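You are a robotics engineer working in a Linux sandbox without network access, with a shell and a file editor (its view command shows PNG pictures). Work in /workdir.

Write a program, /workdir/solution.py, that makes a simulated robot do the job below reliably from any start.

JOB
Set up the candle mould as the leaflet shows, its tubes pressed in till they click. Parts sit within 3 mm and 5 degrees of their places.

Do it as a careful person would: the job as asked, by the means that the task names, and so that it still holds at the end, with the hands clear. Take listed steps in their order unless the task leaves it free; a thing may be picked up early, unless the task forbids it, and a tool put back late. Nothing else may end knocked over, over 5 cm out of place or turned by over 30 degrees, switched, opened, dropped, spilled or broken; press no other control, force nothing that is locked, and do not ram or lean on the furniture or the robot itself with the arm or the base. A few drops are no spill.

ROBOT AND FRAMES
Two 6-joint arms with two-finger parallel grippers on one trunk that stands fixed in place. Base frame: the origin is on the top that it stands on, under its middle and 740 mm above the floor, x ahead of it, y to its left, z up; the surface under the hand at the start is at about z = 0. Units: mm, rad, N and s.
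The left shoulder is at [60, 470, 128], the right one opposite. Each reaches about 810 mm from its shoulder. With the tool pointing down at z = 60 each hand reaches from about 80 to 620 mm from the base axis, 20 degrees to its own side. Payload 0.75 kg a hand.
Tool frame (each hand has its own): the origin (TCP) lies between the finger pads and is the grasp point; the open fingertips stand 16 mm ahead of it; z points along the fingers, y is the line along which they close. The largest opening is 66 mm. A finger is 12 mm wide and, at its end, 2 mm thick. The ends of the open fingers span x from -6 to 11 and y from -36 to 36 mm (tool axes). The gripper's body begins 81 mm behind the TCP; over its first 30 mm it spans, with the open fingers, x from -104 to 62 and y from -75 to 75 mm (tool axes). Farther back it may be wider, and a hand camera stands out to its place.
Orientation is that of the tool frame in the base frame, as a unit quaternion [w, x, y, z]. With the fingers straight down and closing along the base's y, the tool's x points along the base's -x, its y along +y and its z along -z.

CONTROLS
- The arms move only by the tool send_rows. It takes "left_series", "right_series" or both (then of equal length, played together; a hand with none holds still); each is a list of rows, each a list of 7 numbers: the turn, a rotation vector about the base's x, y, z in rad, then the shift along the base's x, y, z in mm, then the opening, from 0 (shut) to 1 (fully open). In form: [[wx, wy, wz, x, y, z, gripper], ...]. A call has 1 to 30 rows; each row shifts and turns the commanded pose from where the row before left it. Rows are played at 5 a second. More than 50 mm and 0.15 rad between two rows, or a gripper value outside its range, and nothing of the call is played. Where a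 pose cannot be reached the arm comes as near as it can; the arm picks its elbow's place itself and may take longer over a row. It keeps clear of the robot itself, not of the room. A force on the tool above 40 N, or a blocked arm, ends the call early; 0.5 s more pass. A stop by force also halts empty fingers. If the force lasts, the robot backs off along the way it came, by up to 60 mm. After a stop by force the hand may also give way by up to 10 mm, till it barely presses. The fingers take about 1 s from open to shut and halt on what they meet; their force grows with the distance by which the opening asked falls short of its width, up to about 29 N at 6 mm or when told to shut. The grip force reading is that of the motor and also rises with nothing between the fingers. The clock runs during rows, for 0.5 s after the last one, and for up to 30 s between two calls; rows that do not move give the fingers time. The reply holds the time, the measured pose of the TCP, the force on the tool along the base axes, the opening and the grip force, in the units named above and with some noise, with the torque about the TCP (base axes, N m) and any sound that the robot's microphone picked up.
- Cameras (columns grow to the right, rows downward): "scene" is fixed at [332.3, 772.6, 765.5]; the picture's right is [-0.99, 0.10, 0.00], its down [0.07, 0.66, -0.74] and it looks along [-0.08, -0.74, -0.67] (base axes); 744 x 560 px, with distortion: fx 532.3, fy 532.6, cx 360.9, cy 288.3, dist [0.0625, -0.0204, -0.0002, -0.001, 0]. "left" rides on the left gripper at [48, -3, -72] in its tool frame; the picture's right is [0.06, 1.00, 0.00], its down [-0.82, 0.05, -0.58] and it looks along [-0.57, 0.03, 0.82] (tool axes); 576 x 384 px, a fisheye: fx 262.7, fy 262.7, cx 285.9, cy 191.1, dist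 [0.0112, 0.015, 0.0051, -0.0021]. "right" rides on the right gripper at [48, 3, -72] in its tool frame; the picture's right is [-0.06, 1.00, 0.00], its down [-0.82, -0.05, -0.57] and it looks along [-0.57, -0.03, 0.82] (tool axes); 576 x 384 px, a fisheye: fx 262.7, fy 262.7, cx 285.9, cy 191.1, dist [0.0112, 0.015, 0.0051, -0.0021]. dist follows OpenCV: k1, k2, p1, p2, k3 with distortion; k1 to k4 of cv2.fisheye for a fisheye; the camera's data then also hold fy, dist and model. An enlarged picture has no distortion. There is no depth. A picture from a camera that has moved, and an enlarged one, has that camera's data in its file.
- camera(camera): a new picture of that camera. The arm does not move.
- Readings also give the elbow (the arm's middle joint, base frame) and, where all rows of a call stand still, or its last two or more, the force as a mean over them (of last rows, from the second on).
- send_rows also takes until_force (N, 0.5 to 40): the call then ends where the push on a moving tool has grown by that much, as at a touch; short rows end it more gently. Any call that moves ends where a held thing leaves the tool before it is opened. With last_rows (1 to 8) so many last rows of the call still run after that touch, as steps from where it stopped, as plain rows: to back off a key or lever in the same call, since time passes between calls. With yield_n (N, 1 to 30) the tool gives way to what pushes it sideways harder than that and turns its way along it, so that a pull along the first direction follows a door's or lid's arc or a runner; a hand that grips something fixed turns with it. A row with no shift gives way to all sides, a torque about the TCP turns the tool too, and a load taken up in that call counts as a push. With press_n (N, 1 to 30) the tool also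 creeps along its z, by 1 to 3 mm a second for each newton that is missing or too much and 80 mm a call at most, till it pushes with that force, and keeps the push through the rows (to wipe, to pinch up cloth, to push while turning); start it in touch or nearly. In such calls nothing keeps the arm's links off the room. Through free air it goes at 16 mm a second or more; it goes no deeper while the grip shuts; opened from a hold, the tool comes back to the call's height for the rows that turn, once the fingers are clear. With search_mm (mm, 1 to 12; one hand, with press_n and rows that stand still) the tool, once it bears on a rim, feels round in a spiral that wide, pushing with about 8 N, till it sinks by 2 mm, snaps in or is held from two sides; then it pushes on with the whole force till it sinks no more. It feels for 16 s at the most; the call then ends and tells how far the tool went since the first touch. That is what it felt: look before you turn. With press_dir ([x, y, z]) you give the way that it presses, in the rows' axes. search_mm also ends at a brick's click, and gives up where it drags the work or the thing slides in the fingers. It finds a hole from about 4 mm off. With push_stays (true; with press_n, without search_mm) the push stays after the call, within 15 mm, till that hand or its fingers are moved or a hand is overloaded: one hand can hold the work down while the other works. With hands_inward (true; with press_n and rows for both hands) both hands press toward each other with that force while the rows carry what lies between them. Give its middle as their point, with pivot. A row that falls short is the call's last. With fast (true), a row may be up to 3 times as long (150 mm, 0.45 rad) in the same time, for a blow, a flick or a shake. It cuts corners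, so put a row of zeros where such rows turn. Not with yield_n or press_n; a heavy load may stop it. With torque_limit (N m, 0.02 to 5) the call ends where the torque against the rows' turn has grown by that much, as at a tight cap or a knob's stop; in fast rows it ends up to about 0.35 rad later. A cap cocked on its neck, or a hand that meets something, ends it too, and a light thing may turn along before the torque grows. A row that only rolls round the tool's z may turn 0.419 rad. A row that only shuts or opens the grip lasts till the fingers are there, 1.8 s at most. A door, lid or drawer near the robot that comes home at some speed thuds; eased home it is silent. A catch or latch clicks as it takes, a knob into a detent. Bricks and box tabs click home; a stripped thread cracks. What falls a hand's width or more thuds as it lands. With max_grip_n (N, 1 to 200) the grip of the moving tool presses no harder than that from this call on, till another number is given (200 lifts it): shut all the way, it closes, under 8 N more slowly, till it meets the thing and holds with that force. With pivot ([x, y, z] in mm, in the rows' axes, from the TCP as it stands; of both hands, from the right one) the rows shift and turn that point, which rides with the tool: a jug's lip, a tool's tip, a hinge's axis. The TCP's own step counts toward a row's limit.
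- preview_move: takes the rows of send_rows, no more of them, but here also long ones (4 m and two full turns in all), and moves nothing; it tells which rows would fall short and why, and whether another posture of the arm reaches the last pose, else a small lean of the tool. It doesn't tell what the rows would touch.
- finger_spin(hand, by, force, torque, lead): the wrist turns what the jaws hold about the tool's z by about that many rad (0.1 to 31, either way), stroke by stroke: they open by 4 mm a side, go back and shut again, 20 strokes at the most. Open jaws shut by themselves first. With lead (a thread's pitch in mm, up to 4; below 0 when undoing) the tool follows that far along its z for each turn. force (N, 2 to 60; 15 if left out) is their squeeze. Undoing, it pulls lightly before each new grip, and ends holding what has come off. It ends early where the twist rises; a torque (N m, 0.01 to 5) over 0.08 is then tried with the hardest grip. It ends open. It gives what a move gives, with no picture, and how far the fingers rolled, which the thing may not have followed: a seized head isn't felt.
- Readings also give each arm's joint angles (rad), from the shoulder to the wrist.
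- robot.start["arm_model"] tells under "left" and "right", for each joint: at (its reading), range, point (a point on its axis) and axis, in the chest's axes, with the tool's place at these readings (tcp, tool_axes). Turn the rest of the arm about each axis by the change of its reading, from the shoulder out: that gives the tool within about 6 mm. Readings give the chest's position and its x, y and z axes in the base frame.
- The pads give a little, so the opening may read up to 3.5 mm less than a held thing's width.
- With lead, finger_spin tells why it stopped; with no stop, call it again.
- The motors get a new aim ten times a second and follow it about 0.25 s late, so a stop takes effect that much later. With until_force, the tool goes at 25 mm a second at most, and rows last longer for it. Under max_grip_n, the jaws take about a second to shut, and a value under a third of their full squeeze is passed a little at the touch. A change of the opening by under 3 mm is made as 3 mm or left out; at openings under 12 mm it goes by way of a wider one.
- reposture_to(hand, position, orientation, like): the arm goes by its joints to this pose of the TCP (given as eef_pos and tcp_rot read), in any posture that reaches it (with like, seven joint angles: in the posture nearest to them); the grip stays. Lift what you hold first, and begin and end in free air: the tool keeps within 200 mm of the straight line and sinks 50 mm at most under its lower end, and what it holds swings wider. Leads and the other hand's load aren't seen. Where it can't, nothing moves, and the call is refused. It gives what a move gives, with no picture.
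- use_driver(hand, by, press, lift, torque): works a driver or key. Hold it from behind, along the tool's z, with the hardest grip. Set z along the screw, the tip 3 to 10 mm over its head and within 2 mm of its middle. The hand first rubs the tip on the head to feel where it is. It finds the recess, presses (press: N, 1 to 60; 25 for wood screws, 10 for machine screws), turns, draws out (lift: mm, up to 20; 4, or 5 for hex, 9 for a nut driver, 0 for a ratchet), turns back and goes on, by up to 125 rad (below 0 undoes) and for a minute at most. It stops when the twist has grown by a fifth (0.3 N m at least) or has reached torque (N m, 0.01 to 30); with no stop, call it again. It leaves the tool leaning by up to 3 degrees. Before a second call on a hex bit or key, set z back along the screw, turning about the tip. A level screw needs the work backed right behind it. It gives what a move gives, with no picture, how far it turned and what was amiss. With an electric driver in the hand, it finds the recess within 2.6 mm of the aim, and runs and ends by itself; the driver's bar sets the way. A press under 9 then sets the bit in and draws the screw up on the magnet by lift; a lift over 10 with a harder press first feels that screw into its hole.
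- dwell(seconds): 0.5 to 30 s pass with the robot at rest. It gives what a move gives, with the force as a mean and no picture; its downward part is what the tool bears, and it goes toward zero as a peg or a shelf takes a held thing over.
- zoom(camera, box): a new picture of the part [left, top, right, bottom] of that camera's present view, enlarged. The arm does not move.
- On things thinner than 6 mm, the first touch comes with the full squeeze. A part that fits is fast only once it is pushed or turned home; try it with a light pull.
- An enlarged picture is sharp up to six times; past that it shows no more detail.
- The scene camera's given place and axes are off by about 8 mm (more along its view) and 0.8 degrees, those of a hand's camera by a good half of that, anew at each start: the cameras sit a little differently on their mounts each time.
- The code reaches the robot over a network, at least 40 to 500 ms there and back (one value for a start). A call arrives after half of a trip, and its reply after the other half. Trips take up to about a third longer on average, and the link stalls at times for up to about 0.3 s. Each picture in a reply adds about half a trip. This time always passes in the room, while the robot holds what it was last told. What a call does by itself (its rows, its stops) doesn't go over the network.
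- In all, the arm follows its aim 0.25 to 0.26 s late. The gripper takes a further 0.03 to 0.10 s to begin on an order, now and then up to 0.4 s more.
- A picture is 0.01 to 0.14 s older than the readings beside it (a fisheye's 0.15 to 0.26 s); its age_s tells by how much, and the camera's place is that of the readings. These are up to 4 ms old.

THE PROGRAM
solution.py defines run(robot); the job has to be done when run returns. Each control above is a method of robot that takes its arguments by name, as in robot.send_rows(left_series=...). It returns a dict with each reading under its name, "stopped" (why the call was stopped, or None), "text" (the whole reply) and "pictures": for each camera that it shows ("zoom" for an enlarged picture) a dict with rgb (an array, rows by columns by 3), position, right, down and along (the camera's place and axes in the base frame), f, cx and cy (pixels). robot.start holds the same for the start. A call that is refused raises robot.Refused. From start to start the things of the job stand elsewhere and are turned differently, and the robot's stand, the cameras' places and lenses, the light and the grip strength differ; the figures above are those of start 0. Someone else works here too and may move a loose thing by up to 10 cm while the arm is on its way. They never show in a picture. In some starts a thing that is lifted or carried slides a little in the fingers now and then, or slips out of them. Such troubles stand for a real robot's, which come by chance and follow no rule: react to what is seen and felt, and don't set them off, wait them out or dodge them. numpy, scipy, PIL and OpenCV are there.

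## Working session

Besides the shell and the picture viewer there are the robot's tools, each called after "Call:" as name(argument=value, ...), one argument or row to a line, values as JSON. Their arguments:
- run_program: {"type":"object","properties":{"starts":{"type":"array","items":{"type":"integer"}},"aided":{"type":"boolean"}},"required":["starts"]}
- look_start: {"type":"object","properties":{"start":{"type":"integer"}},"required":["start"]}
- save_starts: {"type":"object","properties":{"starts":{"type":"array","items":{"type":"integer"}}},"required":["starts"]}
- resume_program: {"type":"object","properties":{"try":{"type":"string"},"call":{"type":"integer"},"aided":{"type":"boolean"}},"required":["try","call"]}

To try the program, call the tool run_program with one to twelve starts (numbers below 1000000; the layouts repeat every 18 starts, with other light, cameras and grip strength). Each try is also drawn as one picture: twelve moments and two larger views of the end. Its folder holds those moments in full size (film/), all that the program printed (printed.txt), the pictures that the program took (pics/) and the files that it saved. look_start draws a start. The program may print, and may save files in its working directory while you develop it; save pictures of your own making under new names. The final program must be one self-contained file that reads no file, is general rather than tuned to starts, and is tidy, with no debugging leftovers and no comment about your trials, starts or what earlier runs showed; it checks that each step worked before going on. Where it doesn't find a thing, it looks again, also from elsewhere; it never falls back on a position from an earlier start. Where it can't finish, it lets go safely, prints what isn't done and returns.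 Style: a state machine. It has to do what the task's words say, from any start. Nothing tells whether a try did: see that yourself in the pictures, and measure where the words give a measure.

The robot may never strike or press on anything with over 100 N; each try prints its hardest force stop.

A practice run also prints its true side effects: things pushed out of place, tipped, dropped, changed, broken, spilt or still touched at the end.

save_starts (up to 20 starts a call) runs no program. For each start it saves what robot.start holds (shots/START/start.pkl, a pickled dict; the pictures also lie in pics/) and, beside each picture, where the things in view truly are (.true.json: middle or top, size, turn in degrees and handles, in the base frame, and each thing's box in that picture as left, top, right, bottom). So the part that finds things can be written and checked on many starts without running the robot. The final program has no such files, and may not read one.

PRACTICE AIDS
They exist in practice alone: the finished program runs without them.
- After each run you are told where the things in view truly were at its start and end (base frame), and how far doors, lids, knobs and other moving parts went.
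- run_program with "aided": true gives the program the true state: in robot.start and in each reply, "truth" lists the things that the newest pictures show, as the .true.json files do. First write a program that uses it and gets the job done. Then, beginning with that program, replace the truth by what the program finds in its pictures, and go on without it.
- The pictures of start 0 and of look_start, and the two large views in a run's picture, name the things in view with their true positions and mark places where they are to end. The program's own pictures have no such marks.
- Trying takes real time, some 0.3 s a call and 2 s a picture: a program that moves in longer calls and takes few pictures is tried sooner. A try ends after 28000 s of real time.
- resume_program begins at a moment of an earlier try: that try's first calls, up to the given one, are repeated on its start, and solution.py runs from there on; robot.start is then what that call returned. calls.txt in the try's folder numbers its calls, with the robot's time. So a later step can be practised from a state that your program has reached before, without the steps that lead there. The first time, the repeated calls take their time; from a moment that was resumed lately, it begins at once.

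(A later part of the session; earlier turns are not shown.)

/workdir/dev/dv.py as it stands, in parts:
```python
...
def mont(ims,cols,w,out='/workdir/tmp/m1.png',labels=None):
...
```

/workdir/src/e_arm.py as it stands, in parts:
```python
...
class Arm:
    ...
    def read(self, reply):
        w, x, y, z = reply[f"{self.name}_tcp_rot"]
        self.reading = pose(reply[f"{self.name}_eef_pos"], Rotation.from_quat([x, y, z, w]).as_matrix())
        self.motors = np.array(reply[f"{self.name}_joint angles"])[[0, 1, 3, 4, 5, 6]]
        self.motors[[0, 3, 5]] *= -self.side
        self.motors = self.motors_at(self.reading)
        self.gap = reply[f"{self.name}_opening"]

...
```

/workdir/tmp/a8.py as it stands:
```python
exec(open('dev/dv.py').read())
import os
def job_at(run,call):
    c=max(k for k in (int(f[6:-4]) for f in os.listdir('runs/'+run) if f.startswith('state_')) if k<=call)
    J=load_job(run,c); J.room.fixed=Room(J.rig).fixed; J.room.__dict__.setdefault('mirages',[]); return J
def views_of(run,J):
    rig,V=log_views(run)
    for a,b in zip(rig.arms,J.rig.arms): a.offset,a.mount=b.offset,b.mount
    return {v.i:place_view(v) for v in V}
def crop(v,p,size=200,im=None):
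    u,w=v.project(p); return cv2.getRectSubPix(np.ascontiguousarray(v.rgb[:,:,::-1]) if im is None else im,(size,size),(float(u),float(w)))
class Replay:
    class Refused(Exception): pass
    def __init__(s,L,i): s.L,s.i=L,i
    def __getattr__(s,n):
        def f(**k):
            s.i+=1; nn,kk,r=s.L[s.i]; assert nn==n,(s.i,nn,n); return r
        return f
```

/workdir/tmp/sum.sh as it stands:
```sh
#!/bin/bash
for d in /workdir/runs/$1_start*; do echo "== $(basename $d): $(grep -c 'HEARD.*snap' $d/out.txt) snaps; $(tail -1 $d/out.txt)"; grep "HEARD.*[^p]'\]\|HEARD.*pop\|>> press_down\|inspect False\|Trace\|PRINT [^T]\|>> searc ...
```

Call:
run_program(
  starts=[134,135,137,139,140,141,142,143,144,146,147,148],
)

```text
start 134: the simulator could not run this start; take another

start 135: the program ran to its end; ended at 1101 s after 422 calls; force stops 0; side effects: none; picture: runs/036_start135/film.png
truly, at the start (base frame, mm): pouring pan middle [165.0, -117.0, 13.0], turned 78.0 degrees; wick bar middle [303.0, -361.0, 9.0], turned 17.0 degrees; wick pin middle [522.0, 175.0, 79.0], turned -118.0 degrees; wick pin middle [494.0, 122.0, 79.0], turned -118.0 degrees; wick pin middle [465.0, 69.0, 79.0], turned -118.0 degrees; mould tube middle [160.0, 140.0, 14.0], turned 169.0 degrees; mould tube middle [231.0, 47.0, 14.0], turned -50.0 degrees; mould tube middle [369.0, 174.0, 14.0], turned 163.0 degrees; tube block middle [280.0, 220.0, 11.0], turned -90.0 degrees; pin block middle [493.0, 123.0, 25.0], turned -118.0 degrees; leaflet middle [711.0, -124.0, 133.0], turned -91.0 degrees
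truly, at the end (base frame, mm): pouring pan middle [310.0, -50.0, 147.0], turned -90.0 degrees; wick bar middle [311.0, -50.0, 158.0], turned -90.0 degrees; wick pin middle [310.0, -50.0, 111.0], turned -112.0 degrees; wick pin middle [310.0, 9.0, 111.0], turned 157.0 degrees; wick pin middle [311.0, -110.0, 111.0], turned -111.0 degrees; mould tube middle [310.0, 10.0, 80.0], turned -14.0 degrees; mould tube middle [310.0, -110.0, 80.0], turned 35.0 degrees; mould tube middle [310.0, -50.0, 80.0], turned -11.0 degrees; tube block middle [280.0, 220.0, 11.0], turned -90.0 degrees
take: the tube is not under the hand
The candle mould is set up.

start 137: the program ran to its end; ended at 1384 s after 581 calls; force stops 0; side effects: none; picture: runs/036_start137/film.png
truly, at the start (base frame, mm): pouring pan middle [271.0, -362.0, 13.0], turned 150.0 degrees; wick bar middle [409.0, -190.0, 9.0], turned 62.0 degrees; wick pin middle [316.0, 352.0, 79.0], turned -79.0 degrees; wick pin middle [328.0, 293.0, 79.0], turned -79.0 degrees; wick pin middle [339.0, 234.0, 79.0], turned -79.0 degrees; mould tube middle [401.0, 8.0, 14.0], turned -105.0 degrees; mould tube middle [223.0, 121.0, 60.0], turned 147.0 degrees; mould tube middle [448.0, 142.0, 14.0], turned 154.0 degrees; pin block middle [327.0, 294.0, 25.0], turned -79.0 degrees; tube block middle [230.0, 270.0, 11.0], turned -90.0 degrees; leaflet middle [662.0, -68.0, 133.0], turned -90.0 degrees
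truly, at the end (base frame, mm): pouring pan middle [261.0, 1.0, 147.0], turned -90.0 degrees; wick bar middle [261.0, 1.0, 158.0], turned -90.0 degrees; wick pin middle [262.0, 1.0, 111.0], turned -73.0 degrees; wick pin middle [262.0, 62.0, 111.0], turned -34.0 degrees; wick pin middle [261.0, -58.0, 111.0], turned -82.0 degrees; mould tube middle [260.0, -60.0, 80.0], turned -180.0 degrees; mould tube middle [260.0, 0.0, 80.0], turned 57.0 degrees; mould tube middle [260.0, 60.0, 80.0], turned 4.0 degrees; pin block middle [327.0, 294.0, 25.0], turned -79.0 degrees; tube block middle [230.0, 270.0, 11.0], turned -90.0 degrees
take: the bar is not under the hand
check: the bar does not sit in its place
check: the bar does not sit in its place
take: stopped in row 7 (left hand): the held thing left the tool; the commanded pose is now the measured one
check: the bar does not sit in its place
check: the bar does not sit in its place
check: the bar does not sit in its place
The candle mould is set up.

start 139: the program ran to its end; ended at 969 s after 408 calls; force stops 0; side effects: none; picture: runs/036_start139/film.png
truly, at the start (base frame, mm): pouring pan middle [125.0, -220.0, 13.0], turned -66.0 degrees; wick bar middle [366.0, -289.0, 9.0], turned -148.0 degrees; wick pin middle [370.0, 214.0, 79.0], turned -79.0 degrees; wick pin middle [381.0, 155.0, 79.0], turned -79.0 degrees; wick pin middle [392.0, 96.0, 79.0], turned -79.0 degrees; mould tube middle [511.0, 137.0, 14.0], turned -176.0 degrees; mould tube middle [117.0, 122.0, 14.0], turned 163.0 degrees; mould tube middle [375.0, 377.0, 14.0], turned 35.0 degrees; pin block middle [380.0, 156.0, 25.0], turned -79.0 degrees; tube block middle [280.0, 220.0, 11.0], turned -90.0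 degrees; leaflet middle [671.0, -56.0, 133.0], turned -85.0 degrees
truly, at the end (base frame, mm): pouring pan middle [310.0, -51.0, 147.0], turned 90.0 degrees; wick bar middle [310.0, -51.0, 158.0], turned 90.0 degrees; wick pin middle [310.0, -52.0, 111.0], turned -45.0 degrees; wick pin middle [310.0, 8.0, 111.0], turned -36.0 degrees; wick pin middle [311.0, -112.0, 111.0], turned -102.0 degrees; mould tube middle [310.0, -110.0, 80.0], turned 61.0 degrees; mould tube middle [310.0, -50.0, 80.0], turned 85.0 degrees; mould tube middle [310.0, 10.0, 80.0], turned 60.0 degrees; tube block middle [280.0, 220.0, 11.0], turned -90.0 degrees; pin block middle [379.0, 156.0, 25.0], turned -79.0 degrees
take: the bar is not under the hand
The candle mould is set up.

start 140: the program ran to its end; ended at 1058 s after 445 calls; force stops 0; side effects: none; picture: runs/036_start140/film.png
truly, at the start (base frame, mm): pouring pan middle [161.0, -279.0, 13.0], turned -80.0 degrees; wick bar middle [359.0, -273.0, 9.0], turned 130.0 degrees; wick pin middle [383.0, 310.0, 79.0], turned -54.0 degrees; wick pin middle [418.0, 262.0, 79.0], turned -54.0 degrees; wick pin middle [453.0, 213.0, 79.0], turned -54.0 degrees; mould tube middle [418.0, 133.0, 14.0], turned 81.0 degrees; mould tube middle [186.0, 29.0, 14.0], turned -12.0 degrees; mould tube middle [243.0, 161.0, 14.0], turned 90.0 degrees; tube block middle [230.0, 270.0, 11.0], turned -90.0 degrees; pin block middle [417.0, 261.0, 25.0], turned -54.0 degrees; leaflet middle [632.0, -113.0, 133.0], turned -81.0 degrees
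truly, at the end (base frame, mm): pouring pan middle [261.0, 0.0, 147.0], turned 90.0 degrees; wick bar middle [261.0, 0.0, 158.0], turned 90.0 degrees; wick pin middle [260.0, 60.0, 111.0], turned -178.0 degrees; wick pin middle [260.0, 0.0, 111.0], turned -127.0 degrees; wick pin middle [262.0, -60.0, 111.0], turned -66.0 degrees; mould tube middle [260.0, 60.0, 80.0], turned 68.0 degrees; mould tube middle [260.0, -60.0, 80.0], turned -179.0 degrees; mould tube middle [260.0, 0.0, 80.0], turned -143.0 degrees; pin block middle [417.0, 263.0, 25.0], turned -54.0 degrees; tube block middle [230.0, 270.0, 11.0], turned -90.0 degrees
take: stopped in row 9 (left hand): the held thing left the tool; the commanded pose is now the measured one
carry: stopped in row 7 (right hand): the held thing left the tool; the commanded pose is now the measured one
The candle mould is set up.

start 141: the program ran to its end; ended at 950 s after 365 calls; force stops 0; side effects: none; picture: runs/036_start141/film.png
truly, at the start (base frame, mm): pouring pan middle [299.0, -337.0, 13.0], turned -135.0 degrees; wick bar middle [501.0, -132.0, 9.0], turned 170.0 degrees; wick pin middle [380.0, 145.0, 79.0], turned -71.0 degrees; wick pin middle [399.0, 88.0, 79.0], turned -71.0 degrees; wick pin middle [418.0, 31.0, 79.0], turned -71.0 degrees; mould tube middle [169.0, 277.0, 14.0], turned 18.0 degrees; mould tube middle [160.0, -3.0, 14.0], turned -58.0 degrees; mould tube middle [495.0, 344.0, 14.0], turned 124.0 degrees; pin block middle [397.0, 88.0, 25.0], turned -71.0 degrees; tube block middle [280.0, 220.0, 11.0], turned -90.0 degrees; leaflet middle [713.0, -127.0, 133.0], turned -89.0 degrees
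truly, at the end (base frame, mm): pouring pan middle [310.0, -51.0, 147.0], turned 91.0 degrees; wick bar middle [310.0, -51.0, 158.0], turned -89.0 degrees; wick pin middle [308.0, 9.0, 111.0], turned -16.0 degrees; wick pin middle [309.0, -51.0, 111.0], turned -18.0 degrees; wick pin middle [310.0, -111.0, 111.0], turned -88.0 degrees; mould tube middle [310.0, -50.0, 80.0], turned 90.0 degrees; mould tube middle [310.0, -110.0, 80.0], turned 62.0 degrees; mould tube middle [310.0, 10.0, 80.0], turned 61.0 degrees; tube block middle [280.0, 220.0, 11.0], turned -90.0 degrees
carry: stopped in row 10 (left hand): the held thing left the tool; the commanded pose is now the measured one
take: the tube is not under the hand
The candle mould is set up.

start 142: the simulator could not run this start; take another

start 143: the simulator could not run this start; take another

start 144: the program ran to its end; ended at 939 s after 379 calls; force stops 0; side effects: none; picture: runs/036_start144/film.png
truly, at the start (base frame, mm): pouring pan middle [304.0, 391.0, 13.0], turned 9.0 degrees; wick bar middle [25.0, 196.0, 9.0], turned 128.0 degrees; wick pin middle [11.0, -237.0, 79.0], turned 95.0 degrees; wick pin middle [6.0, -178.0, 79.0], turned 95.0 degrees; wick pin middle [2.0, -118.0, 79.0], turned 95.0 degrees; mould tube middle [311.0, -255.0, 14.0], turned -22.0 degrees; mould tube middle [211.0, -273.0, 14.0], turned -178.0 degrees; mould tube middle [255.0, 132.0, 14.0], turned -169.0 degrees; tube block middle [299.0, -165.0, 11.0], turned 71.0 degrees; pin block middle [7.0, -178.0, 25.0], turned 94.0 degrees
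truly, at the end (base frame, mm): pouring pan middle [190.0, 49.0, 147.0], turned -90.0 degrees; wick bar middle [190.0, 49.0, 158.0], turned -90.0 degrees; wick pin middle [190.0, -11.0, 111.0], turned 17.0 degrees; wick pin middle [190.0, 49.0, 111.0], turned 34.0 degrees; wick pin middle [190.0, 108.0, 111.0], turned 125.0 degrees; mould tube middle [190.0, 50.0, 80.0], turned 178.0 degrees; mould tube middle [190.0, 110.0, 80.0], turned -118.0 degrees; mould tube middle [190.0, -10.0, 80.0], turned -146.0 degrees; tube block middle [299.0, -165.0, 11.0], turned 71.0 degrees
take: the tube is not under the hand
The candle mould is set up.

start 146: the simulator could not run this start; take another

start 147: the program ran to its end; ended at 1004 s after 378 calls; force stops 0; side effects: none; picture: runs/036_start147/film.png
truly, at the start (base frame, mm): pouring pan middle [282.0, -318.0, 13.0], turned 135.0 degrees; wick bar middle [170.0, -18.0, 9.0], turned 100.0 degrees; wick pin middle [517.0, 226.0, 79.0], turned -119.0 degrees; wick pin middle [487.0, 174.0, 79.0], turned -119.0 degrees; wick pin middle [458.0, 121.0, 79.0], turned -119.0 degrees; mould tube middle [527.0, 339.0, 14.0], turned 25.0 degrees; mould tube middle [149.0, 165.0, 14.0], turned 32.0 degrees; mould tube middle [281.0, 378.0, 14.0], turned 95.0 degrees; tube block middle [280.0, 220.0, 11.0], turned -90.0 degrees; pin block middle [487.0, 175.0, 25.0], turned -119.0 degrees
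truly, at the end (base frame, mm): pouring pan middle [310.0, -51.0, 147.0], turned -90.0 degrees; wick bar middle [309.0, -51.0, 158.0], turned -90.0 degrees; wick pin middle [309.0, -51.0, 111.0], turned -104.0 degrees; wick pin middle [309.0, 9.0, 111.0], turned -86.0 degrees; wick pin middle [309.0, -111.0, 111.0], turned -104.0 degrees; mould tube middle [310.0, 10.0, 80.0], turned 40.0 degrees; mould tube middle [310.0, -110.0, 80.0], turned 35.0 degrees; mould tube middle [310.0, -50.0, 80.0], turned -14.0 degrees; tube block middle [280.0, 220.0, 11.0], turned -90.0 degrees; pin block middle [485.0, 175.0, 25.0], turned -119.0 degrees
take: the tube is not under the hand
The candle mould is set up.

start 148: the simulator could not run this start; take another
```

```bash
cd /workdir; free -m; df -h /workdir | tail -1; ls -d runs/036*; for s in 134 142 143 146 148; do ls runs/036_start$s 2>/dev/null | head -3; tail -n 2 runs/036_start$s/out.txt 2>/dev/null; done; dmesg 2>/dev/null | tail -3; tmp/sum.sh 036 2>/dev/null | grep -v "press_down"
```

```text
               total        used        free      shared  buff/cache   available
Mem:            3984         380        2960          13         886        3604
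Swap:              0           0           0
/dev/vda        252G  7.3G   74G   9% /
runs/036_start134
runs/036_start135
runs/036_start137
runs/036_start139
runs/036_start140
runs/036_start141
runs/036_start142
runs/036_start143
runs/036_start144
runs/036_start146
runs/036_start147
runs/036_start148
out.txt
pics
printed.txt
[0] >> survey 0s c0 
out.txt
pics
printed.txt
[0] >> survey 0s c0 
out.txt
pics
printed.txt
[0] >> survey 0s c0 
out.txt
pics
printed.txt
[0] >> survey 0s c0 
out.txt
pics
printed.txt
[0] >> survey 0s c0 
== 036_start134: 0 snaps; [0] >> survey 0s c0 
== 036_start135: 3 snaps; [422] END real 1490 cpu 149 MB 394
[106] PRINT take: the tube is not under the hand
[107] >> search 317s c1 
== 036_start137: 3 snaps; [581] END real 1736 cpu 198 MB 423
[128]    HEARD ['heard: snap'] play ['push', 'push', 'press_held', 'press', 'g']
[226] PRINT take: the bar is not under the hand
[227] >> search 591s c3 
[263]    inspect False bar [-7.  -0.3 -0.2 -0.2  0.3 -3. ]
[267]    inspect False bar [-6.8  0.3  1.5 -2.1  0.5 -2. ]
[269]    inspect False bar [-9.1 -0.2 -0.1 -0.3 -0.4 -5.3]
[273]    inspect False bar [-7.3  0.1  1.1 -1.8  1.  -2.2]
[273] PRINT check: the bar does not sit in its place
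[308]    inspect False bar [-5.4 -1.9  0.   0.4  0.  -1.2]
[312]    inspect False bar [-4.6 -0.7  1.5 -2.3  1.1  0.9]
[314]    inspect False bar [-8.1  0.4  0.7 -0.4 -1.2 -4.3]
[316]    inspect False bar [-8.7 -0.1 -0.1 -0.2 -1.1 -5.6]
[316] PRINT check: the bar does not sit in its place
[330] PRINT take: stopped in row 7 (left hand): the held thing left the tool; the commanded pose is now the measured one
[338]    inspect False bar [-6.9  0.   0.9 -1.   0.7 -1.4]
[340]    inspect False bar 
[343]    inspect False bar [-8.7  0.3 -0.1  0.9 -1.2 -4.5]
[343] PRINT check: the bar does not sit in its place
[369]    inspect False bar [-8.6  0.5  0.5 -0.7 -1.2 -4.9]
[373]    inspect False bar [-8.4  0.3  1.  -0.9 -1.  -4.3]
[375]    inspect False bar [-8.7 -0.2  0.4 -0.7 -1.  -5.6]
[377]    inspect False bar [-5.5  0.3 -0.9  0.3 -0.1 -2.2]
[377] PRINT check: the bar does not sit in its place
[403]    inspect False bar [-6.6 -1.4  0.3 -0.3 -1.8  3.8]
[407]    inspect False bar [-7.8  0.5  1.2 -0.2 -1.4 -4.3]
[409]    inspect False bar [-6.  -0.  -0.3  0.4 -3.2 -2.7]
[412]    inspect False bar [-7.5  0.1  1.3 -1.4 -0.3 -2.2]
[412] PRINT check: the bar does not sit in its place
== 036_start139: 4 snaps; [408] END real 1426 cpu 130 MB 388
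[191]    HEARD ['heard: snap'] play ['push', 'push', 'press_held', 'press', 'g']
[225]    HEARD ['heard: pop'] play ['follow', 'line', 'lower', 'lower', 'set_in']
[226]    HEARD ['heard: snap'] play ['set_gap', 'let_go', 'release', 'g', 'run']
[235] PRINT take: the bar is not under the hand
[236] >> search 606s c3 
== 036_start140: 3 snaps; [445] END real 1486 cpu 150 MB 401
[80]    HEARD ['heard: snap'] play ['push', 'push', 'press_held', 'press', 'g']
[115]    HEARD ['heard: snap'] play ['push', 'push', 'press_held', 'press', 'g']
[134] >> put_down 355s c2 
[155] PRINT take: stopped in row 9 (left hand): the held thing left the tool; the commanded pose is now the measured one
[164] >> search 428s c2 
[204]    HEARD ['heard: snap'] play ['push', 'push', 'press_held', 'press', 'g']
[227] PRINT carry: stopped in row 7 (right hand): the held thing left the tool; the commanded pose is now the measured one
[235] >> search 585s c3 
[439]    inspect False pin 
== 036_start141: 3 snaps; [365] END real 1402 cpu 134 MB 404
[76]    HEARD ['heard: snap'] play ['push', 'push', 'press_held', 'press', 'g']
[114]    HEARD ['heard: snap'] play ['push', 'push', 'press_held', 'press', 'g']
[136] PRINT carry: stopped in row 10 (left hand): the held thing left the tool; the commanded pose is now the measured one
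[144] >> search 408s c2 
[155] PRINT take: the tube is not under the hand
[156] >> search 446s c2 
[189]    HEARD ['heard: snap'] play ['push', 'push', 'press_held', 'press', 'g']
== 036_start142: 0 snaps; [0] >> survey 0s c0 
== 036_start143: 0 snaps; [0] >> survey 0s c0 
== 036_start144: 3 snaps; [379] END real 1394 cpu 140 MB 380
[58] PRINT take: the tube is not under the hand
[59] >> search 170s c0 
[202]    HEARD ['heard: snap'] play ['push', 'push', 'press_held', 'press', 'g']
[267]    inspect False bar [0.7 1.7 0.2 0.4 0.7 8.4]
== 036_start146: 0 snaps; [0] >> survey 0s c0 
== 036_start147: 3 snaps; [378] END real 1413 cpu 129 MB 402
[57] PRINT take: the tube is not under the hand
[58] >> search 187s c0 
[101]    HEARD ['heard: snap'] play ['push', 'push', 'press_held', 'press', 'g']
[142]    HEARD ['heard: snap'] play ['push', 'push', 'press_held', 'press', 'g']
[175]    HEARD ['heard: snap'] play ['push', 'push', 'press_held', 'press', 'g']
== 036_start148: 0 snaps; [0] >> survey 0s c0 
```

```bash
cd /workdir && awk '/bar is not under/{p=1} p' runs/036_start137/out.txt | grep -v "settle\|push " | cut -c1-150 | head -170
```

```text
[226] PRINT take: the bar is not under the hand
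[226] >> recover 588s c3 
[227] >> choose 591s c3 
[227] >> search 591s c3 
[230] [('base', 260, 0), ('leaflet', 663, -72), ('pin block', 329, 295), ('pin', 331, 294), ('pin', 342, 235), ('pin', 320, 353), ('tube block', 232, 
[230] >> choose 597s c3 
[232]    fit81 examine bar 0.60 n275 m0.46 [ 0.   0.   1.9  6.5 10.1  1.6]
[232]    fit82 examine bar 0.59 n216 m0.31 [ -0.   -0.    1.8   3.    3.4 -10.1]
[232]    fit83 examine bar 0.33 n275 m0.27 [ 0.   0.   1.9  0.2 -2.7  1.5]
[232]    fit84 examine bar 0.55 n216 m0.28 [-0.   0.   1.8  1.6 -0.  -9.6]
[232]    fit85 examine bar 0.60 n275 m0.50 [ 0.   0.   1.9  0.5 -0.2  1.5]
[232]    fit86 examine bar 0.63 n216 m0.33 [  0.    0.    1.9   1.7   1.7 -10.4]
[232]    fit87 examine bar 0.33 n273 m0.26 [0.  0.  1.8 4.9 5.5 1.9]
[232]    fit88 examine bar 0.53 n216 m0.24 [ 0.   0.   1.8  6.3  7.9 -9.1]
[232]    fit89 examine bar 0.60 n275 m0.46 [  0.    0.    1.9  -5.5 -10.6   1.4]
[232]    fit90 examine bar 0.69 n216 m0.36 [ -0.    0.    1.9   2.5   4.  -11. ]
[232] >> take 602s c3 ('right', 'bar', array([ 467., -231.,   10.]), 0.0, np.float64(9.1), np.float64(36.1))
[237]    fit91 measure bar 0.77 n202 m0.61 [ 0.1 -0.  -0.   0.5  0.2  0.3]
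[239]    fit92 measure bar 0.78 n199 m0.60 [ 0.  -0.   0.  -0.1 -0.1 -0.2]
[246] >> carry 633s c3 
[247]    fit93 measure_held bar 0.83 n183 m0.62 [ 0.7 -0.1 -0.1 -0.1 -0.1 -1.4]
[249] >> set_in 645s c3 
[250]    fit94 measure_held bar 0.83 n180 m0.60 [ 3.2  0.1  0.  -0.   0.8  1.1]
[250]    fit95 measure pan 0.88 n208 m0.63 [ 0.1  0.2  0.1 -1.3 -0.5  1.6]
[255]    fit96 measure_held bar 0.83 n180 m0.60 [-0.1 -0.1 -0.   0.1  0.1 -0. ]
[255]    fit97 measure pan 0.88 n208 m0.62 [ 0.   0.1  0.1 -0.8 -0.3  2.1]
[259]    fit98 measure_held bar 0.88 n180 m0.62 [ 0.3 -0.2 -0.   0.1  0.3  0.5]
[259]    fit99 measure pan 0.80 n215 m0.58 [-0.1 -0.2  0.2 -0.7  0.   1.8]
[259]    lined [ 0.4 -0.2 -0.   0.2  0.4 15.2] [0.8, 3.4, -0.5] 15.2 27.6 []
[260]    lowered True [ 0.   0.  -0.1 -0.1  0.2  9.1] [-0.7, 0.0, -0.9] 15.2 27.7 []
[260] >> release 664s c3 
[263]    fit100 measure pan 0.86 n399 m0.67 [ 0.1 -0.2  0.1 -0.7 -0.8  1.7]
[263]    fit101 inspect bar 0.66 n192 m0.45 [-0.3  0.1 -0.1 -0.3  0.4  0.7]
[263]    fit102 inspect bar 0.80 n205 m0.58 [-7.  -0.3 -0.2 -0.2  0.3 -3. ]
[263]    inspect False bar [-7.  -0.3 -0.2 -0.2  0.3 -3. ]
[263] >> choose 668s c3 
[263] >> check 668s c3 
[266]    fit103 measure stand 0.84 n611 m0.65 [ 0.1 -0.2  0.   0.3 -0.2  0.7]
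[266]    fit104 inspect pan 0.88 n499 m0.62 [-0.1 -0.   0.  -1.   0.4  0.8]
[266]    fit105 inspect pan 0.87 n499 m0.63 [-0.3  0.1 -0.1 -1.2  0.3  1.1]
[266]    inspect True pan 
[267]    fit106 measure pan 0.88 n500 m0.62 [-0.1 -0.  -0.  -1.4 -0.1  1.7]
[267]    fit107 inspect bar 0.36 n293 m0.20 [-0.1 -0.1 -0.2  2.4  1.2  1. ]
[267]    fit108 inspect bar 0.61 n277 m0.42 [-6.8  0.3  1.5 -2.1  0.5 -2. ]
[267]    inspect False bar [-6.8  0.3  1.5 -2.1  0.5 -2. ]
[269]    fit109 measure pan 0.83 n525 m0.63 [-0.3  0.   0.2 -0.8 -0.5  2.5]
[269]    fit110 inspect bar 0.48 n313 m0.33 [-0.1 -0.1 -1.2  0.1 -0.9 -1.2]
[269]    fit111 inspect bar 0.74 n287 m0.55 [-9.1 -0.2 -0.1 -0.3 -0.4 -5.3]
[269]    inspect False bar [-9.1 -0.2 -0.1 -0.3 -0.4 -5.3]
[273]    fit112 measure pan 0.92 n435 m0.65 [-0.1  0.1  0.1 -1.2  1.6  3.3]
[273]    fit113 inspect bar 0.43 n253 m0.27 [-0.1  0.   0.   2.   0.1  1.1]
[273]    fit114 inspect bar 0.78 n240 m0.53 [-7.3  0.1  1.1 -1.8  1.  -2.2]
[273]    inspect False bar [-7.3  0.1  1.1 -1.8  1.  -2.2]
[273] PRINT check: the bar does not sit in its place
[273] >> choose 702s c3 
[273] >> take 702s c3 ('right', 'bar', array([259.,   2., 155.]), 0.0, np.float64(12.8), np.float64(28.1))
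[279]    fit115 measure bar 0.79 n208 m0.58 [-0.4  0.  -1.1  0.3 -1.5  0.6]
[281]    fit116 measure bar 0.82 n193 m0.61 [-0.2  0.  -0.1  0.3  0.1 -0.3]
[288] >> carry 739s c3 
[289]    fit117 measure_held bar 0.85 n184 m0.59 [-0.8 -0.1  0.1 -0.  -0.7 -1.1]
[290] >> set_in 742s c3 
[291]    fit118 measure_held bar 0.84 n183 m0.59 [ 1.9  0.  -0.  -0.  -0.  -0.8]
[291]    fit119 measure pan 0.87 n198 m0.63 [-0.   0.1  0.1 -1.1 -0.4  1.7]
[293]    fit120 measure_held bar 0.86 n183 m0.60 [ 0.4  0.1 -0.1  0.   0.3  0.6]
[293]    fit121 measure pan 0.86 n200 m0.61 [ 0.1  0.2  0.1 -1.2 -0.5  1.8]
[298]    fit122 measure_held bar 0.85 n183 m0.60 [-0.1  0.1  0.  -0.1 -0.1 -0.2]
[298]    fit123 measure pan 0.87 n208 m0.62 [ 0.1  0.1  0.1 -0.9 -0.5  2. ]
[303]    fit124 measure_held bar 0.84 n183 m0.61 [ 0.  -0.  -0.   0.   0.1  0.1]
[303]    fit125 measure pan 0.86 n219 m0.61 [ 0.1  0.   0.1 -0.9 -0.7  2. ]
[303]    lined [-0.3  0.2 -0.1 -0.4 -0.9 14. ] [-2.4, -4.2, -2.9] 15.2 28.8 []
[305]    lowered True [-0.  -0.  -0.1  0.1 -0.3  9.4] [-0.3, -1.7, -1.8] 15.2 28.3 []
[305] >> release 766s c3 
[308]    fit126 measure pan 0.84 n411 m0.66 [ 0.1 -0.1  0.1 -0.9 -0.6  1.8]
[308]    fit127 inspect bar 0.60 n222 m0.42 [-0.3  0.1 -0.1 -0.2 -0.4  0.9]
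[308]    fit128 inspect bar 0.76 n283 m0.57 [-5.4 -1.9  0.   0.4  0.  -1.2]
[308]    inspect False bar [-5.4 -1.9  0.   0.4  0.  -1.2]
[308] >> choose 770s c3 
[308] >> check 770s c3 
[311]    fit129 measure stand 0.81 n419 m0.59 [ 0.2 -0.2  0.1  0.2 -0.7  1. ]
[311]    fit130 inspect pan 0.84 n559 m0.61 [ 0.2  0.4  0.1 -0.9  0.6  1. ]
[311]    fit131 inspect pan 0.88 n560 m0.64 [ 0.5  0.9  0.2 -1.   0.5  1.1]
[311]    inspect True pan 
[312]    fit132 measure pan 0.86 n568 m0.62 [ 0.4  0.5  0.2 -1.2 -0.5  1.9]
[312]    fit133 inspect bar 0.51 n326 m0.20 [-0.8 -0.2  2.6 -2.  -0.1  0.5]
[312]    fit134 inspect bar 0.69 n319 m0.47 [-4.6 -0.7  1.5 -2.3  1.1  0.9]
[312]    inspect False bar [-4.6 -0.7  1.5 -2.3  1.1  0.9]
[314]    fit135 measure pan 0.90 n412 m0.64 [-0.1 -0.2 -0.1 -1.  -0.3  1.7]
[314]    fit136 inspect bar 0.44 n261 m0.24 [-0.1  0.   0.   1.8  2.   2. ]
[314]    fit137 inspect bar 0.71 n249 m0.47 [-8.1  0.4  0.7 -0.4 -1.2 -4.3]
[314]    inspect False bar [-8.1  0.4  0.7 -0.4 -1.2 -4.3]
[316]    fit138 measure pan 0.88 n415 m0.65 [-0.3 -0.1  0.  -0.2 -1.1  2.2]
[316]    fit139 inspect bar 0.49 n274 m0.35 [-0.  -0.1 -1.1  0.5 -0.   0.8]
[316]    fit140 inspect bar 0.78 n255 m0.57 [-8.7 -0.1 -0.1 -0.2 -1.1 -5.6]
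[316]    inspect False bar [-8.7 -0.1 -0.1 -0.2 -1.1 -5.6]
[316] PRINT check: the bar does not sit in its place
[316] >> choose 792s c3 
[316] >> take 792s c3 ('left', 'bar', array([260.,   0., 152.]), 0.0, np.float64(13.8), np.float64(28.1))
[322]    fit141 measure bar 0.66 n216 m0.48 [-0.   0.1  0.  -0.3  0.7  4.1]
[324]    fit142 measure bar 0.64 n203 m0.46 [-0.4  0.1 -0.  -0.1 -0.1 -0.7]
[330] PRINT take: stopped in row 7 (left hand): the held thing left the tool; the commanded pose is now the measured one
[330] >> recover 828s c3 
[333] >> choose 835s c3 
[333] >> check 835s c3 
[337]    fit143 measure stand 0.91 n615 m0.68 [-0.2  0.1 -0.1 -0.6  0.1  2.4]
[337]    fit144 inspect pan 0.91 n445 m0.66 [ 0.  -0.1  0.1 -0.9  0.8  0.8]
[337]    fit145 inspect pan 0.91 n446 m0.67 [ 0.1 -0.   0.1 -1.   0.9  1. ]
[337]    inspect True pan 
[338]    fit146 measure pan 0.92 n443 m0.66 [-0.1  0.1  0.1 -1.3  1.4  3.4]
[338]    fit147 inspect bar 0.34 n251 m0.23 [-0.1  0.1  0.2  1.7 -0.5  1.5]
[338]    fit148 inspect bar 0.76 n241 m0.53 [-6.9  0.   0.9 -1.   0.7 -1.4]
[338]    inspect False bar [-6.9  0.   0.9 -1.   0.7 -1.4]
[340]    fit149 measure pan 0.89 n482 m0.67 [-0.   0.1 -0.3 -1.3  1.9  2.9]
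[340]    fit150 inspect bar 0.53 n331 m0.34 [-0.6  0.2 -1.   1.3 -0.5  1.3]
[340]    fit151 inspect bar 0.58 n321 m0.45 [-2.2  3.8 -0.9  0.3  1.2  1.7]
[340]    inspect False bar 
[343]    fit152 measure pan 0.90 n403 m0.64 [-0.1 -0.1 -0.1 -1.2 -0.3  2.1]
[343]    fit153 inspect bar 0.35 n268 m0.22 [ 0.1 -0.1  0.   1.6 -0.1  1.5]
[343]    fit154 inspect bar 0.72 n256 m0.48 [-8.7  0.3 -0.1  0.9 -1.2 -4.5]
[343]    inspect False bar [-8.7  0.3 -0.1  0.9 -1.2 -4.5]
[343] PRINT check: the bar does not sit in its place
[343] >> choose 864s c3 
[343] >> take 864s c3 ('right', 'bar', array([261.,   0., 153.]), 0.0, np.float64(14.1), np.float64(28.1))
[348]    fit155 measure bar 0.93 n177 m0.68 [ 0.1  0.1 -0.3 -0.8 -0.9  1.7]
[350]    fit156 measure bar 0.92 n174 m0.66 [ 0.1 -0.1  0.  -0.2  0.2  0. ]
[355] >> carry 891s c3 
[356]    fit157 measure_held bar 0.86 n173 m0.62 [ 0.1 -0.2 -0.1  0.1  0.2 -0.5]
[357] >> set_in 894s c3 
[358]    fit158 measure_held bar 0.88 n173 m0.63 [-0.2 -0.1  0.   0.  -0.1 -0.2]
[358]    fit159 measure pan 0.90 n164 m0.65 [-0.1  0.1  0.1 -1.3 -0.4  2. ]
[360]    fit160 measure_held bar 0.90 n174 m0.64 [-0.1  0.5  0.  -0.1  0.  -0.1]
[360]    fit161 measure pan 0.88 n169 m0.62 [ 0.1 -0.   0.  -1.  -0.3  2.1]
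[363]    fit162 measure_held bar 0.89 n173 m0.64 [ 0.1 -0.4 -0.   0.1 -0.   0.1]
[363]    fit163 measure pan 0.89 n171 m0.63 [ 0.  -0.   0.1 -0.9 -0.1  2.1]
[363]    lined [-0.1 -0.5 -0.1  0.2 -0.5 14.3] [1.7, 2.2, -0.7] 15.0 28.1 []
[366]    lowered True [-0.3  0.1  0.1 -0.3 -1.4  8.6] [-2.5, -4.2, -2.0] 15.0 28.1 []
[366] >> release 909s c3 
[369]    fit164 measure pan 0.85 n333 m0.65 [ 0.  -0.3  0.1 -0.9 -0.8  2. ]
[369]    fit165 inspect bar 0.69 n177 m0.49 [-0.4  0.   0.4 -0.6  0.9  0.8]
[369]    fit166 inspect bar 0.89 n180 m0.61 [-8.6  0.5  0.5 -0.7 -1.2 -4.9]
[369]    inspect False bar [-8.6  0.5  0.5 -0.7 -1.2 -4.9]
[369] >> choose 913s c3 
[369] >> check 913s c3 
[372]    fit167 measure stand 0.88 n603 m0.66 [ 0.2 -0.2 -0.   0.5 -0.2  1. ]
[372]    fit168 inspect pan 0.90 n417 m0.64 [-0.2 -0.1  0.  -0.9  0.4  0.8]
[372]    fit169 inspect pan 0.90 n417 m0.66 [-0.3 -0.  -0.  -1.   0.4  1. ]
[372]    inspect True pan 
[373]    fit170 measure pan 0.89 n414 m0.64 [-0.1 -0.2 -0.  -1.1 -0.4  2.1]
[373]    fit171 inspect bar 0.44 n263 m0.24 [-0.1  0.1  0.   1.7  2.3  2. ]
[373]    fit172 inspect bar 0.72 n248 m0.48 [-8.4  0.3  1.  -0.9 -1.  -4.3]
[373]    inspect False bar [-8.4  0.3  1.  -0.9 -1.  -4.3]
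[375]    fit173 measure pan 0.89 n420 m0.65 [-0.4 -0.1  0.  -0.3 -1.   2.6]
[375]    fit174 inspect bar 0.52 n286 m0.35 [-0.4 -0.1 -0.7 -0.2 -1.8 -1.8]
[375]    fit175 inspect bar 0.77 n254 m0.57 [-8.7 -0.2  0.4 -0.7 -1.  -5.6]
[375]    inspect False bar [-8.7 -0.2  0.4 -0.7 -1.  -5.6]
[377]    fit176 measure pan 0.86 n549 m0.65 [-0.2 -0.6  0.  -0.4 -0.8  1.9]
[377]    fit177 inspect bar 0.36 n318 m0.23 [-0.3 -0.  -1.1 -0.7  1.1 -0.1]
[377]    fit178 inspect bar 0.62 n315 m0.46 [-5.5  0.3 -0.9  0.3 -0.1 -2.2]
[377]    inspect False bar [-5.5  0.3 -0.9  0.3 -0.1 -2.2]
[377] PRINT check: the bar does not sit in its place
[377] >> choose 936s c3 
[377] >> take 936s c3 ('right', 'bar', array([261.,   1., 155.]), 0.0, np.float64(13.1), np.float64(28.1))
[382]    fit179 measure bar 0.77 n216 m0.57 [-0.2  0.1  1.3 -2.1 -0.6  2. ]
[384]    fit180 measure bar 0.78 n211 m0.58 [-0.6  0.1  0.   0.1 -0.3 -0.5]
[389] >> carry 964s c3 
[390]    fit181 measure_held bar 0.75 n202 m0.54 [-1.6 -0.6  0.3  0.1  0.1 -1.6]
[390]    fit182 measure_held bar 0.70 n214 m0.51 [-2.9 -0.   0.3 -0.1 -0.8 -3.1]
[391] >> set_in 968s c3 
[392]    fit183 measure_held bar 0.79 n205 m0.56 [-0.3 -0.1  0.   0.  -0.2 -0.4]
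[392]    fit184 measure_held bar 0.79 n205 m0.56 [-0.3 -0.1  0.   0.  -0.2 -0.4]
[392]    fit185 measure pan 0.90 n226 m0.66 [ 0.2  0.1 -0.  -0.8 -0.6  1.8]
```

```bash
cd /workdir && cat > tmp/c6.py <<'E'
exec(open('tmp/a8.py').read())
run='036_start137'; ns=(81,85,87,89,91,93,98,102,108,111,115,155)
mont([cv2.imread(f'runs/{run}/fits/{n}.jpg') for n in ns],4,480,labels=ns)
E
python3 tmp/c6.py; awk '/^\[39[2-9]|^\[4[0-5]/' runs/036_start137/out.txt | grep -v "settle\|push " | cut -c1-150 | head -60
```

```text
[43] [('base', 260, 0), ('leaflet', 663, -72), ('pin block', 329, 295), ('pin', 331, 294), ('pin', 342, 235), ('pin', 320, 353), ('tube block', 232, 2
[43] >> choose 81s c0 
[392]    fit183 measure_held bar 0.79 n205 m0.56 [-0.3 -0.1  0.   0.  -0.2 -0.4]
[392]    fit184 measure_held bar 0.79 n205 m0.56 [-0.3 -0.1  0.   0.  -0.2 -0.4]
[392]    fit185 measure pan 0.90 n226 m0.66 [ 0.2  0.1 -0.  -0.8 -0.6  1.8]
[396]    fit186 measure_held bar 0.76 n206 m0.55 [-0.2 -0.  -0.1  0.  -0.1 -0.2]
[396]    fit187 measure_held bar 0.80 n198 m0.56 [ 0.2 -0.1 -0.1  0.1  0.1  0.4]
[396]    fit188 measure pan 0.84 n221 m0.61 [ 0.4  0.1 -0.  -0.9 -1.   1.6]
[399]    fit189 measure_held bar 0.80 n208 m0.56 [-0.8 -0.2  0.1 -0.  -0.4 -0.9]
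[399]    fit190 measure_held bar 0.82 n200 m0.58 [-0.2 -0.2  0.   0.  -0.1 -0.2]
[399]    fit191 measure pan 0.83 n227 m0.61 [ 0.3 -0.   0.  -0.9 -1.   1.8]
[399]    lined [-0.2 -0.1  0.  -0.1  0.2 13.4] [0.1, 2.4, -0.3] 15.4 28.0 []
[400]    lowered True [ 0.1 -0.2  0.2  0.6  0.4  9.4] [0.1, 0.0, -1.0] 15.4 28.1 []
[400] >> release 984s c3 
[403]    fit192 measure pan 0.91 n300 m0.66 [ 0.1 -0.4 -0.1  0.1 -0.1 -5.4]
[403]    fit193 inspect bar 0.52 n236 m0.37 [-0.2  0.   0.5 -0.8  0.   1.5]
[403]    fit194 inspect bar 0.72 n309 m0.54 [-6.6 -1.4  0.3 -0.3 -1.8  3.8]
[403]    inspect False bar [-6.6 -1.4  0.3 -0.3 -1.8  3.8]
[403] >> choose 988s c3 
[403] >> check 988s c3 
[406]    fit195 measure stand 0.86 n565 m0.65 [ 0.  -0.1  0.  -0.3 -0.9  0.8]
[406]    fit196 inspect pan 0.88 n392 m0.63 [-0.2 -0.2 -0.1 -1.   0.2  0.7]
[406]    fit197 inspect pan 0.87 n391 m0.64 [-0.5 -0.1 -0.2 -1.2  0.1  1. ]
[406]    inspect True pan 
[407]    fit198 measure pan 0.89 n389 m0.64 [-0.3 -0.2 -0.2 -1.2 -0.6  2. ]
[407]    fit199 inspect bar 0.40 n265 m0.23 [-0.2  0.1  0.2  2.3  1.7  1.3]
[407]    fit200 inspect bar 0.75 n260 m0.50 [-7.8  0.5  1.2 -0.2 -1.4 -4.3]
[407]    inspect False bar [-7.8  0.5  1.2 -0.2 -1.4 -4.3]
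[409]    fit201 measure pan 0.87 n459 m0.64 [-0.4 -0.2 -0.  -0.3 -1.6  2.3]
[409]    fit202 inspect bar 0.45 n311 m0.33 [-0.  -0.1 -0.9  0.8 -0.5  1. ]
[409]    fit203 inspect bar 0.62 n297 m0.46 [-6.  -0.  -0.3  0.4 -3.2 -2.7]
[409]    inspect False bar [-6.  -0.  -0.3  0.4 -3.2 -2.7]
[412]    fit204 measure pan 0.93 n441 m0.66 [-0.2  0.2 -0.  -1.3  1.6  3.4]
[412]    fit205 inspect bar 0.41 n251 m0.24 [-0.2  0.   0.2  2.2 -0.8  1.2]
[412]    fit206 inspect bar 0.75 n245 m0.51 [-7.5  0.1  1.3 -1.4 -0.3 -2.2]
[412]    inspect False bar [-7.5  0.1  1.3 -1.4 -0.3 -2.2]
[412] PRINT check: the bar does not sit in its place
[412] >> choose 1016s c3 
[412] >> take 1016s c3 ('left', 'bar', array([259.,   1., 155.]), 0.0, np.float64(14.0), np.float64(28.1))
[417]    fit207 measure bar 0.70 n235 m0.50 [-0.5  0.  -1.2  0.8 -0.2  0.7]
[419]    fit208 measure bar 0.72 n236 m0.51 [-0.   0.1 -0.   0.   0.   0.6]
[422] >> carry 1039s c3 
[423]    fit209 measure_held bar 0.67 n239 m0.48 [-1.   0.1 -0.8 -0.1 -0.1 -1.1]
[423]    fit210 measure_held bar 0.67 n237 m0.48 [-2.1 -0.1 -0.7 -0.1 -0.3 -1.5]
[425]    fit211 measure_held bar 0.93 n167 m0.66 [-0.2  0.5  0.  -0.1  0.1 -0. ]
[425] >> hand_over 1039s c3 
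[428]    fit212 measure_held bar 0.85 n168 m0.50 [ 3.5  2.5  3.6 -2.1 -2.3  3.3]
[432]    fit213 measure bar 0.94 n174 m0.67 [ 0.1  0.1 -0.  -0.3 -2.5  1.3]
[434]    fit214 measure bar 0.94 n175 m0.65 [ 0.   0.1  0.1 -0.1  0.3 -0.1]
[441] >> carry 1082s c3 
[442]    fit215 measure_held bar 0.94 n170 m0.63 [ 0.  -0.3 -0.2  0.4 -0.7  0.2]
[445] >> set_in 1099s c3 
[446]    fit216 measure_held bar 0.89 n171 m0.66 [-0.  -0.3 -0.   0.1 -0.1 -0.1]
[446]    fit217 measure pan 0.93 n161 m0.65 [ 0.1  0.   0.4 -0.7 -0.9  2.1]
[448]    fit218 measure_held bar 0.92 n171 m0.66 [ 0.2 -0.1 -0.   0.1  0.1  0.3]
[448]    fit219 measure pan 0.83 n166 m0.61 [-0.  -0.1  0.3 -1.  -0.3  2.1]
[453]    fit220 measure_held bar 0.94 n171 m0.67 [ 0.   0.1 -0.   0.  -0.   0.1]
[453]    fit221 measure pan 0.91 n181 m0.65 [-0.1 -0.1  0.3 -1.1 -0.6  2. ]
[457]    fit222 measure_held bar 0.92 n171 m0.67 [-0. -0. -0. -0. -0. -0.]
[457]    fit223 measure pan 0.90 n177 m0.62 [-0.1 -0.3  0.4 -0.6 -0.2  2. ]
```

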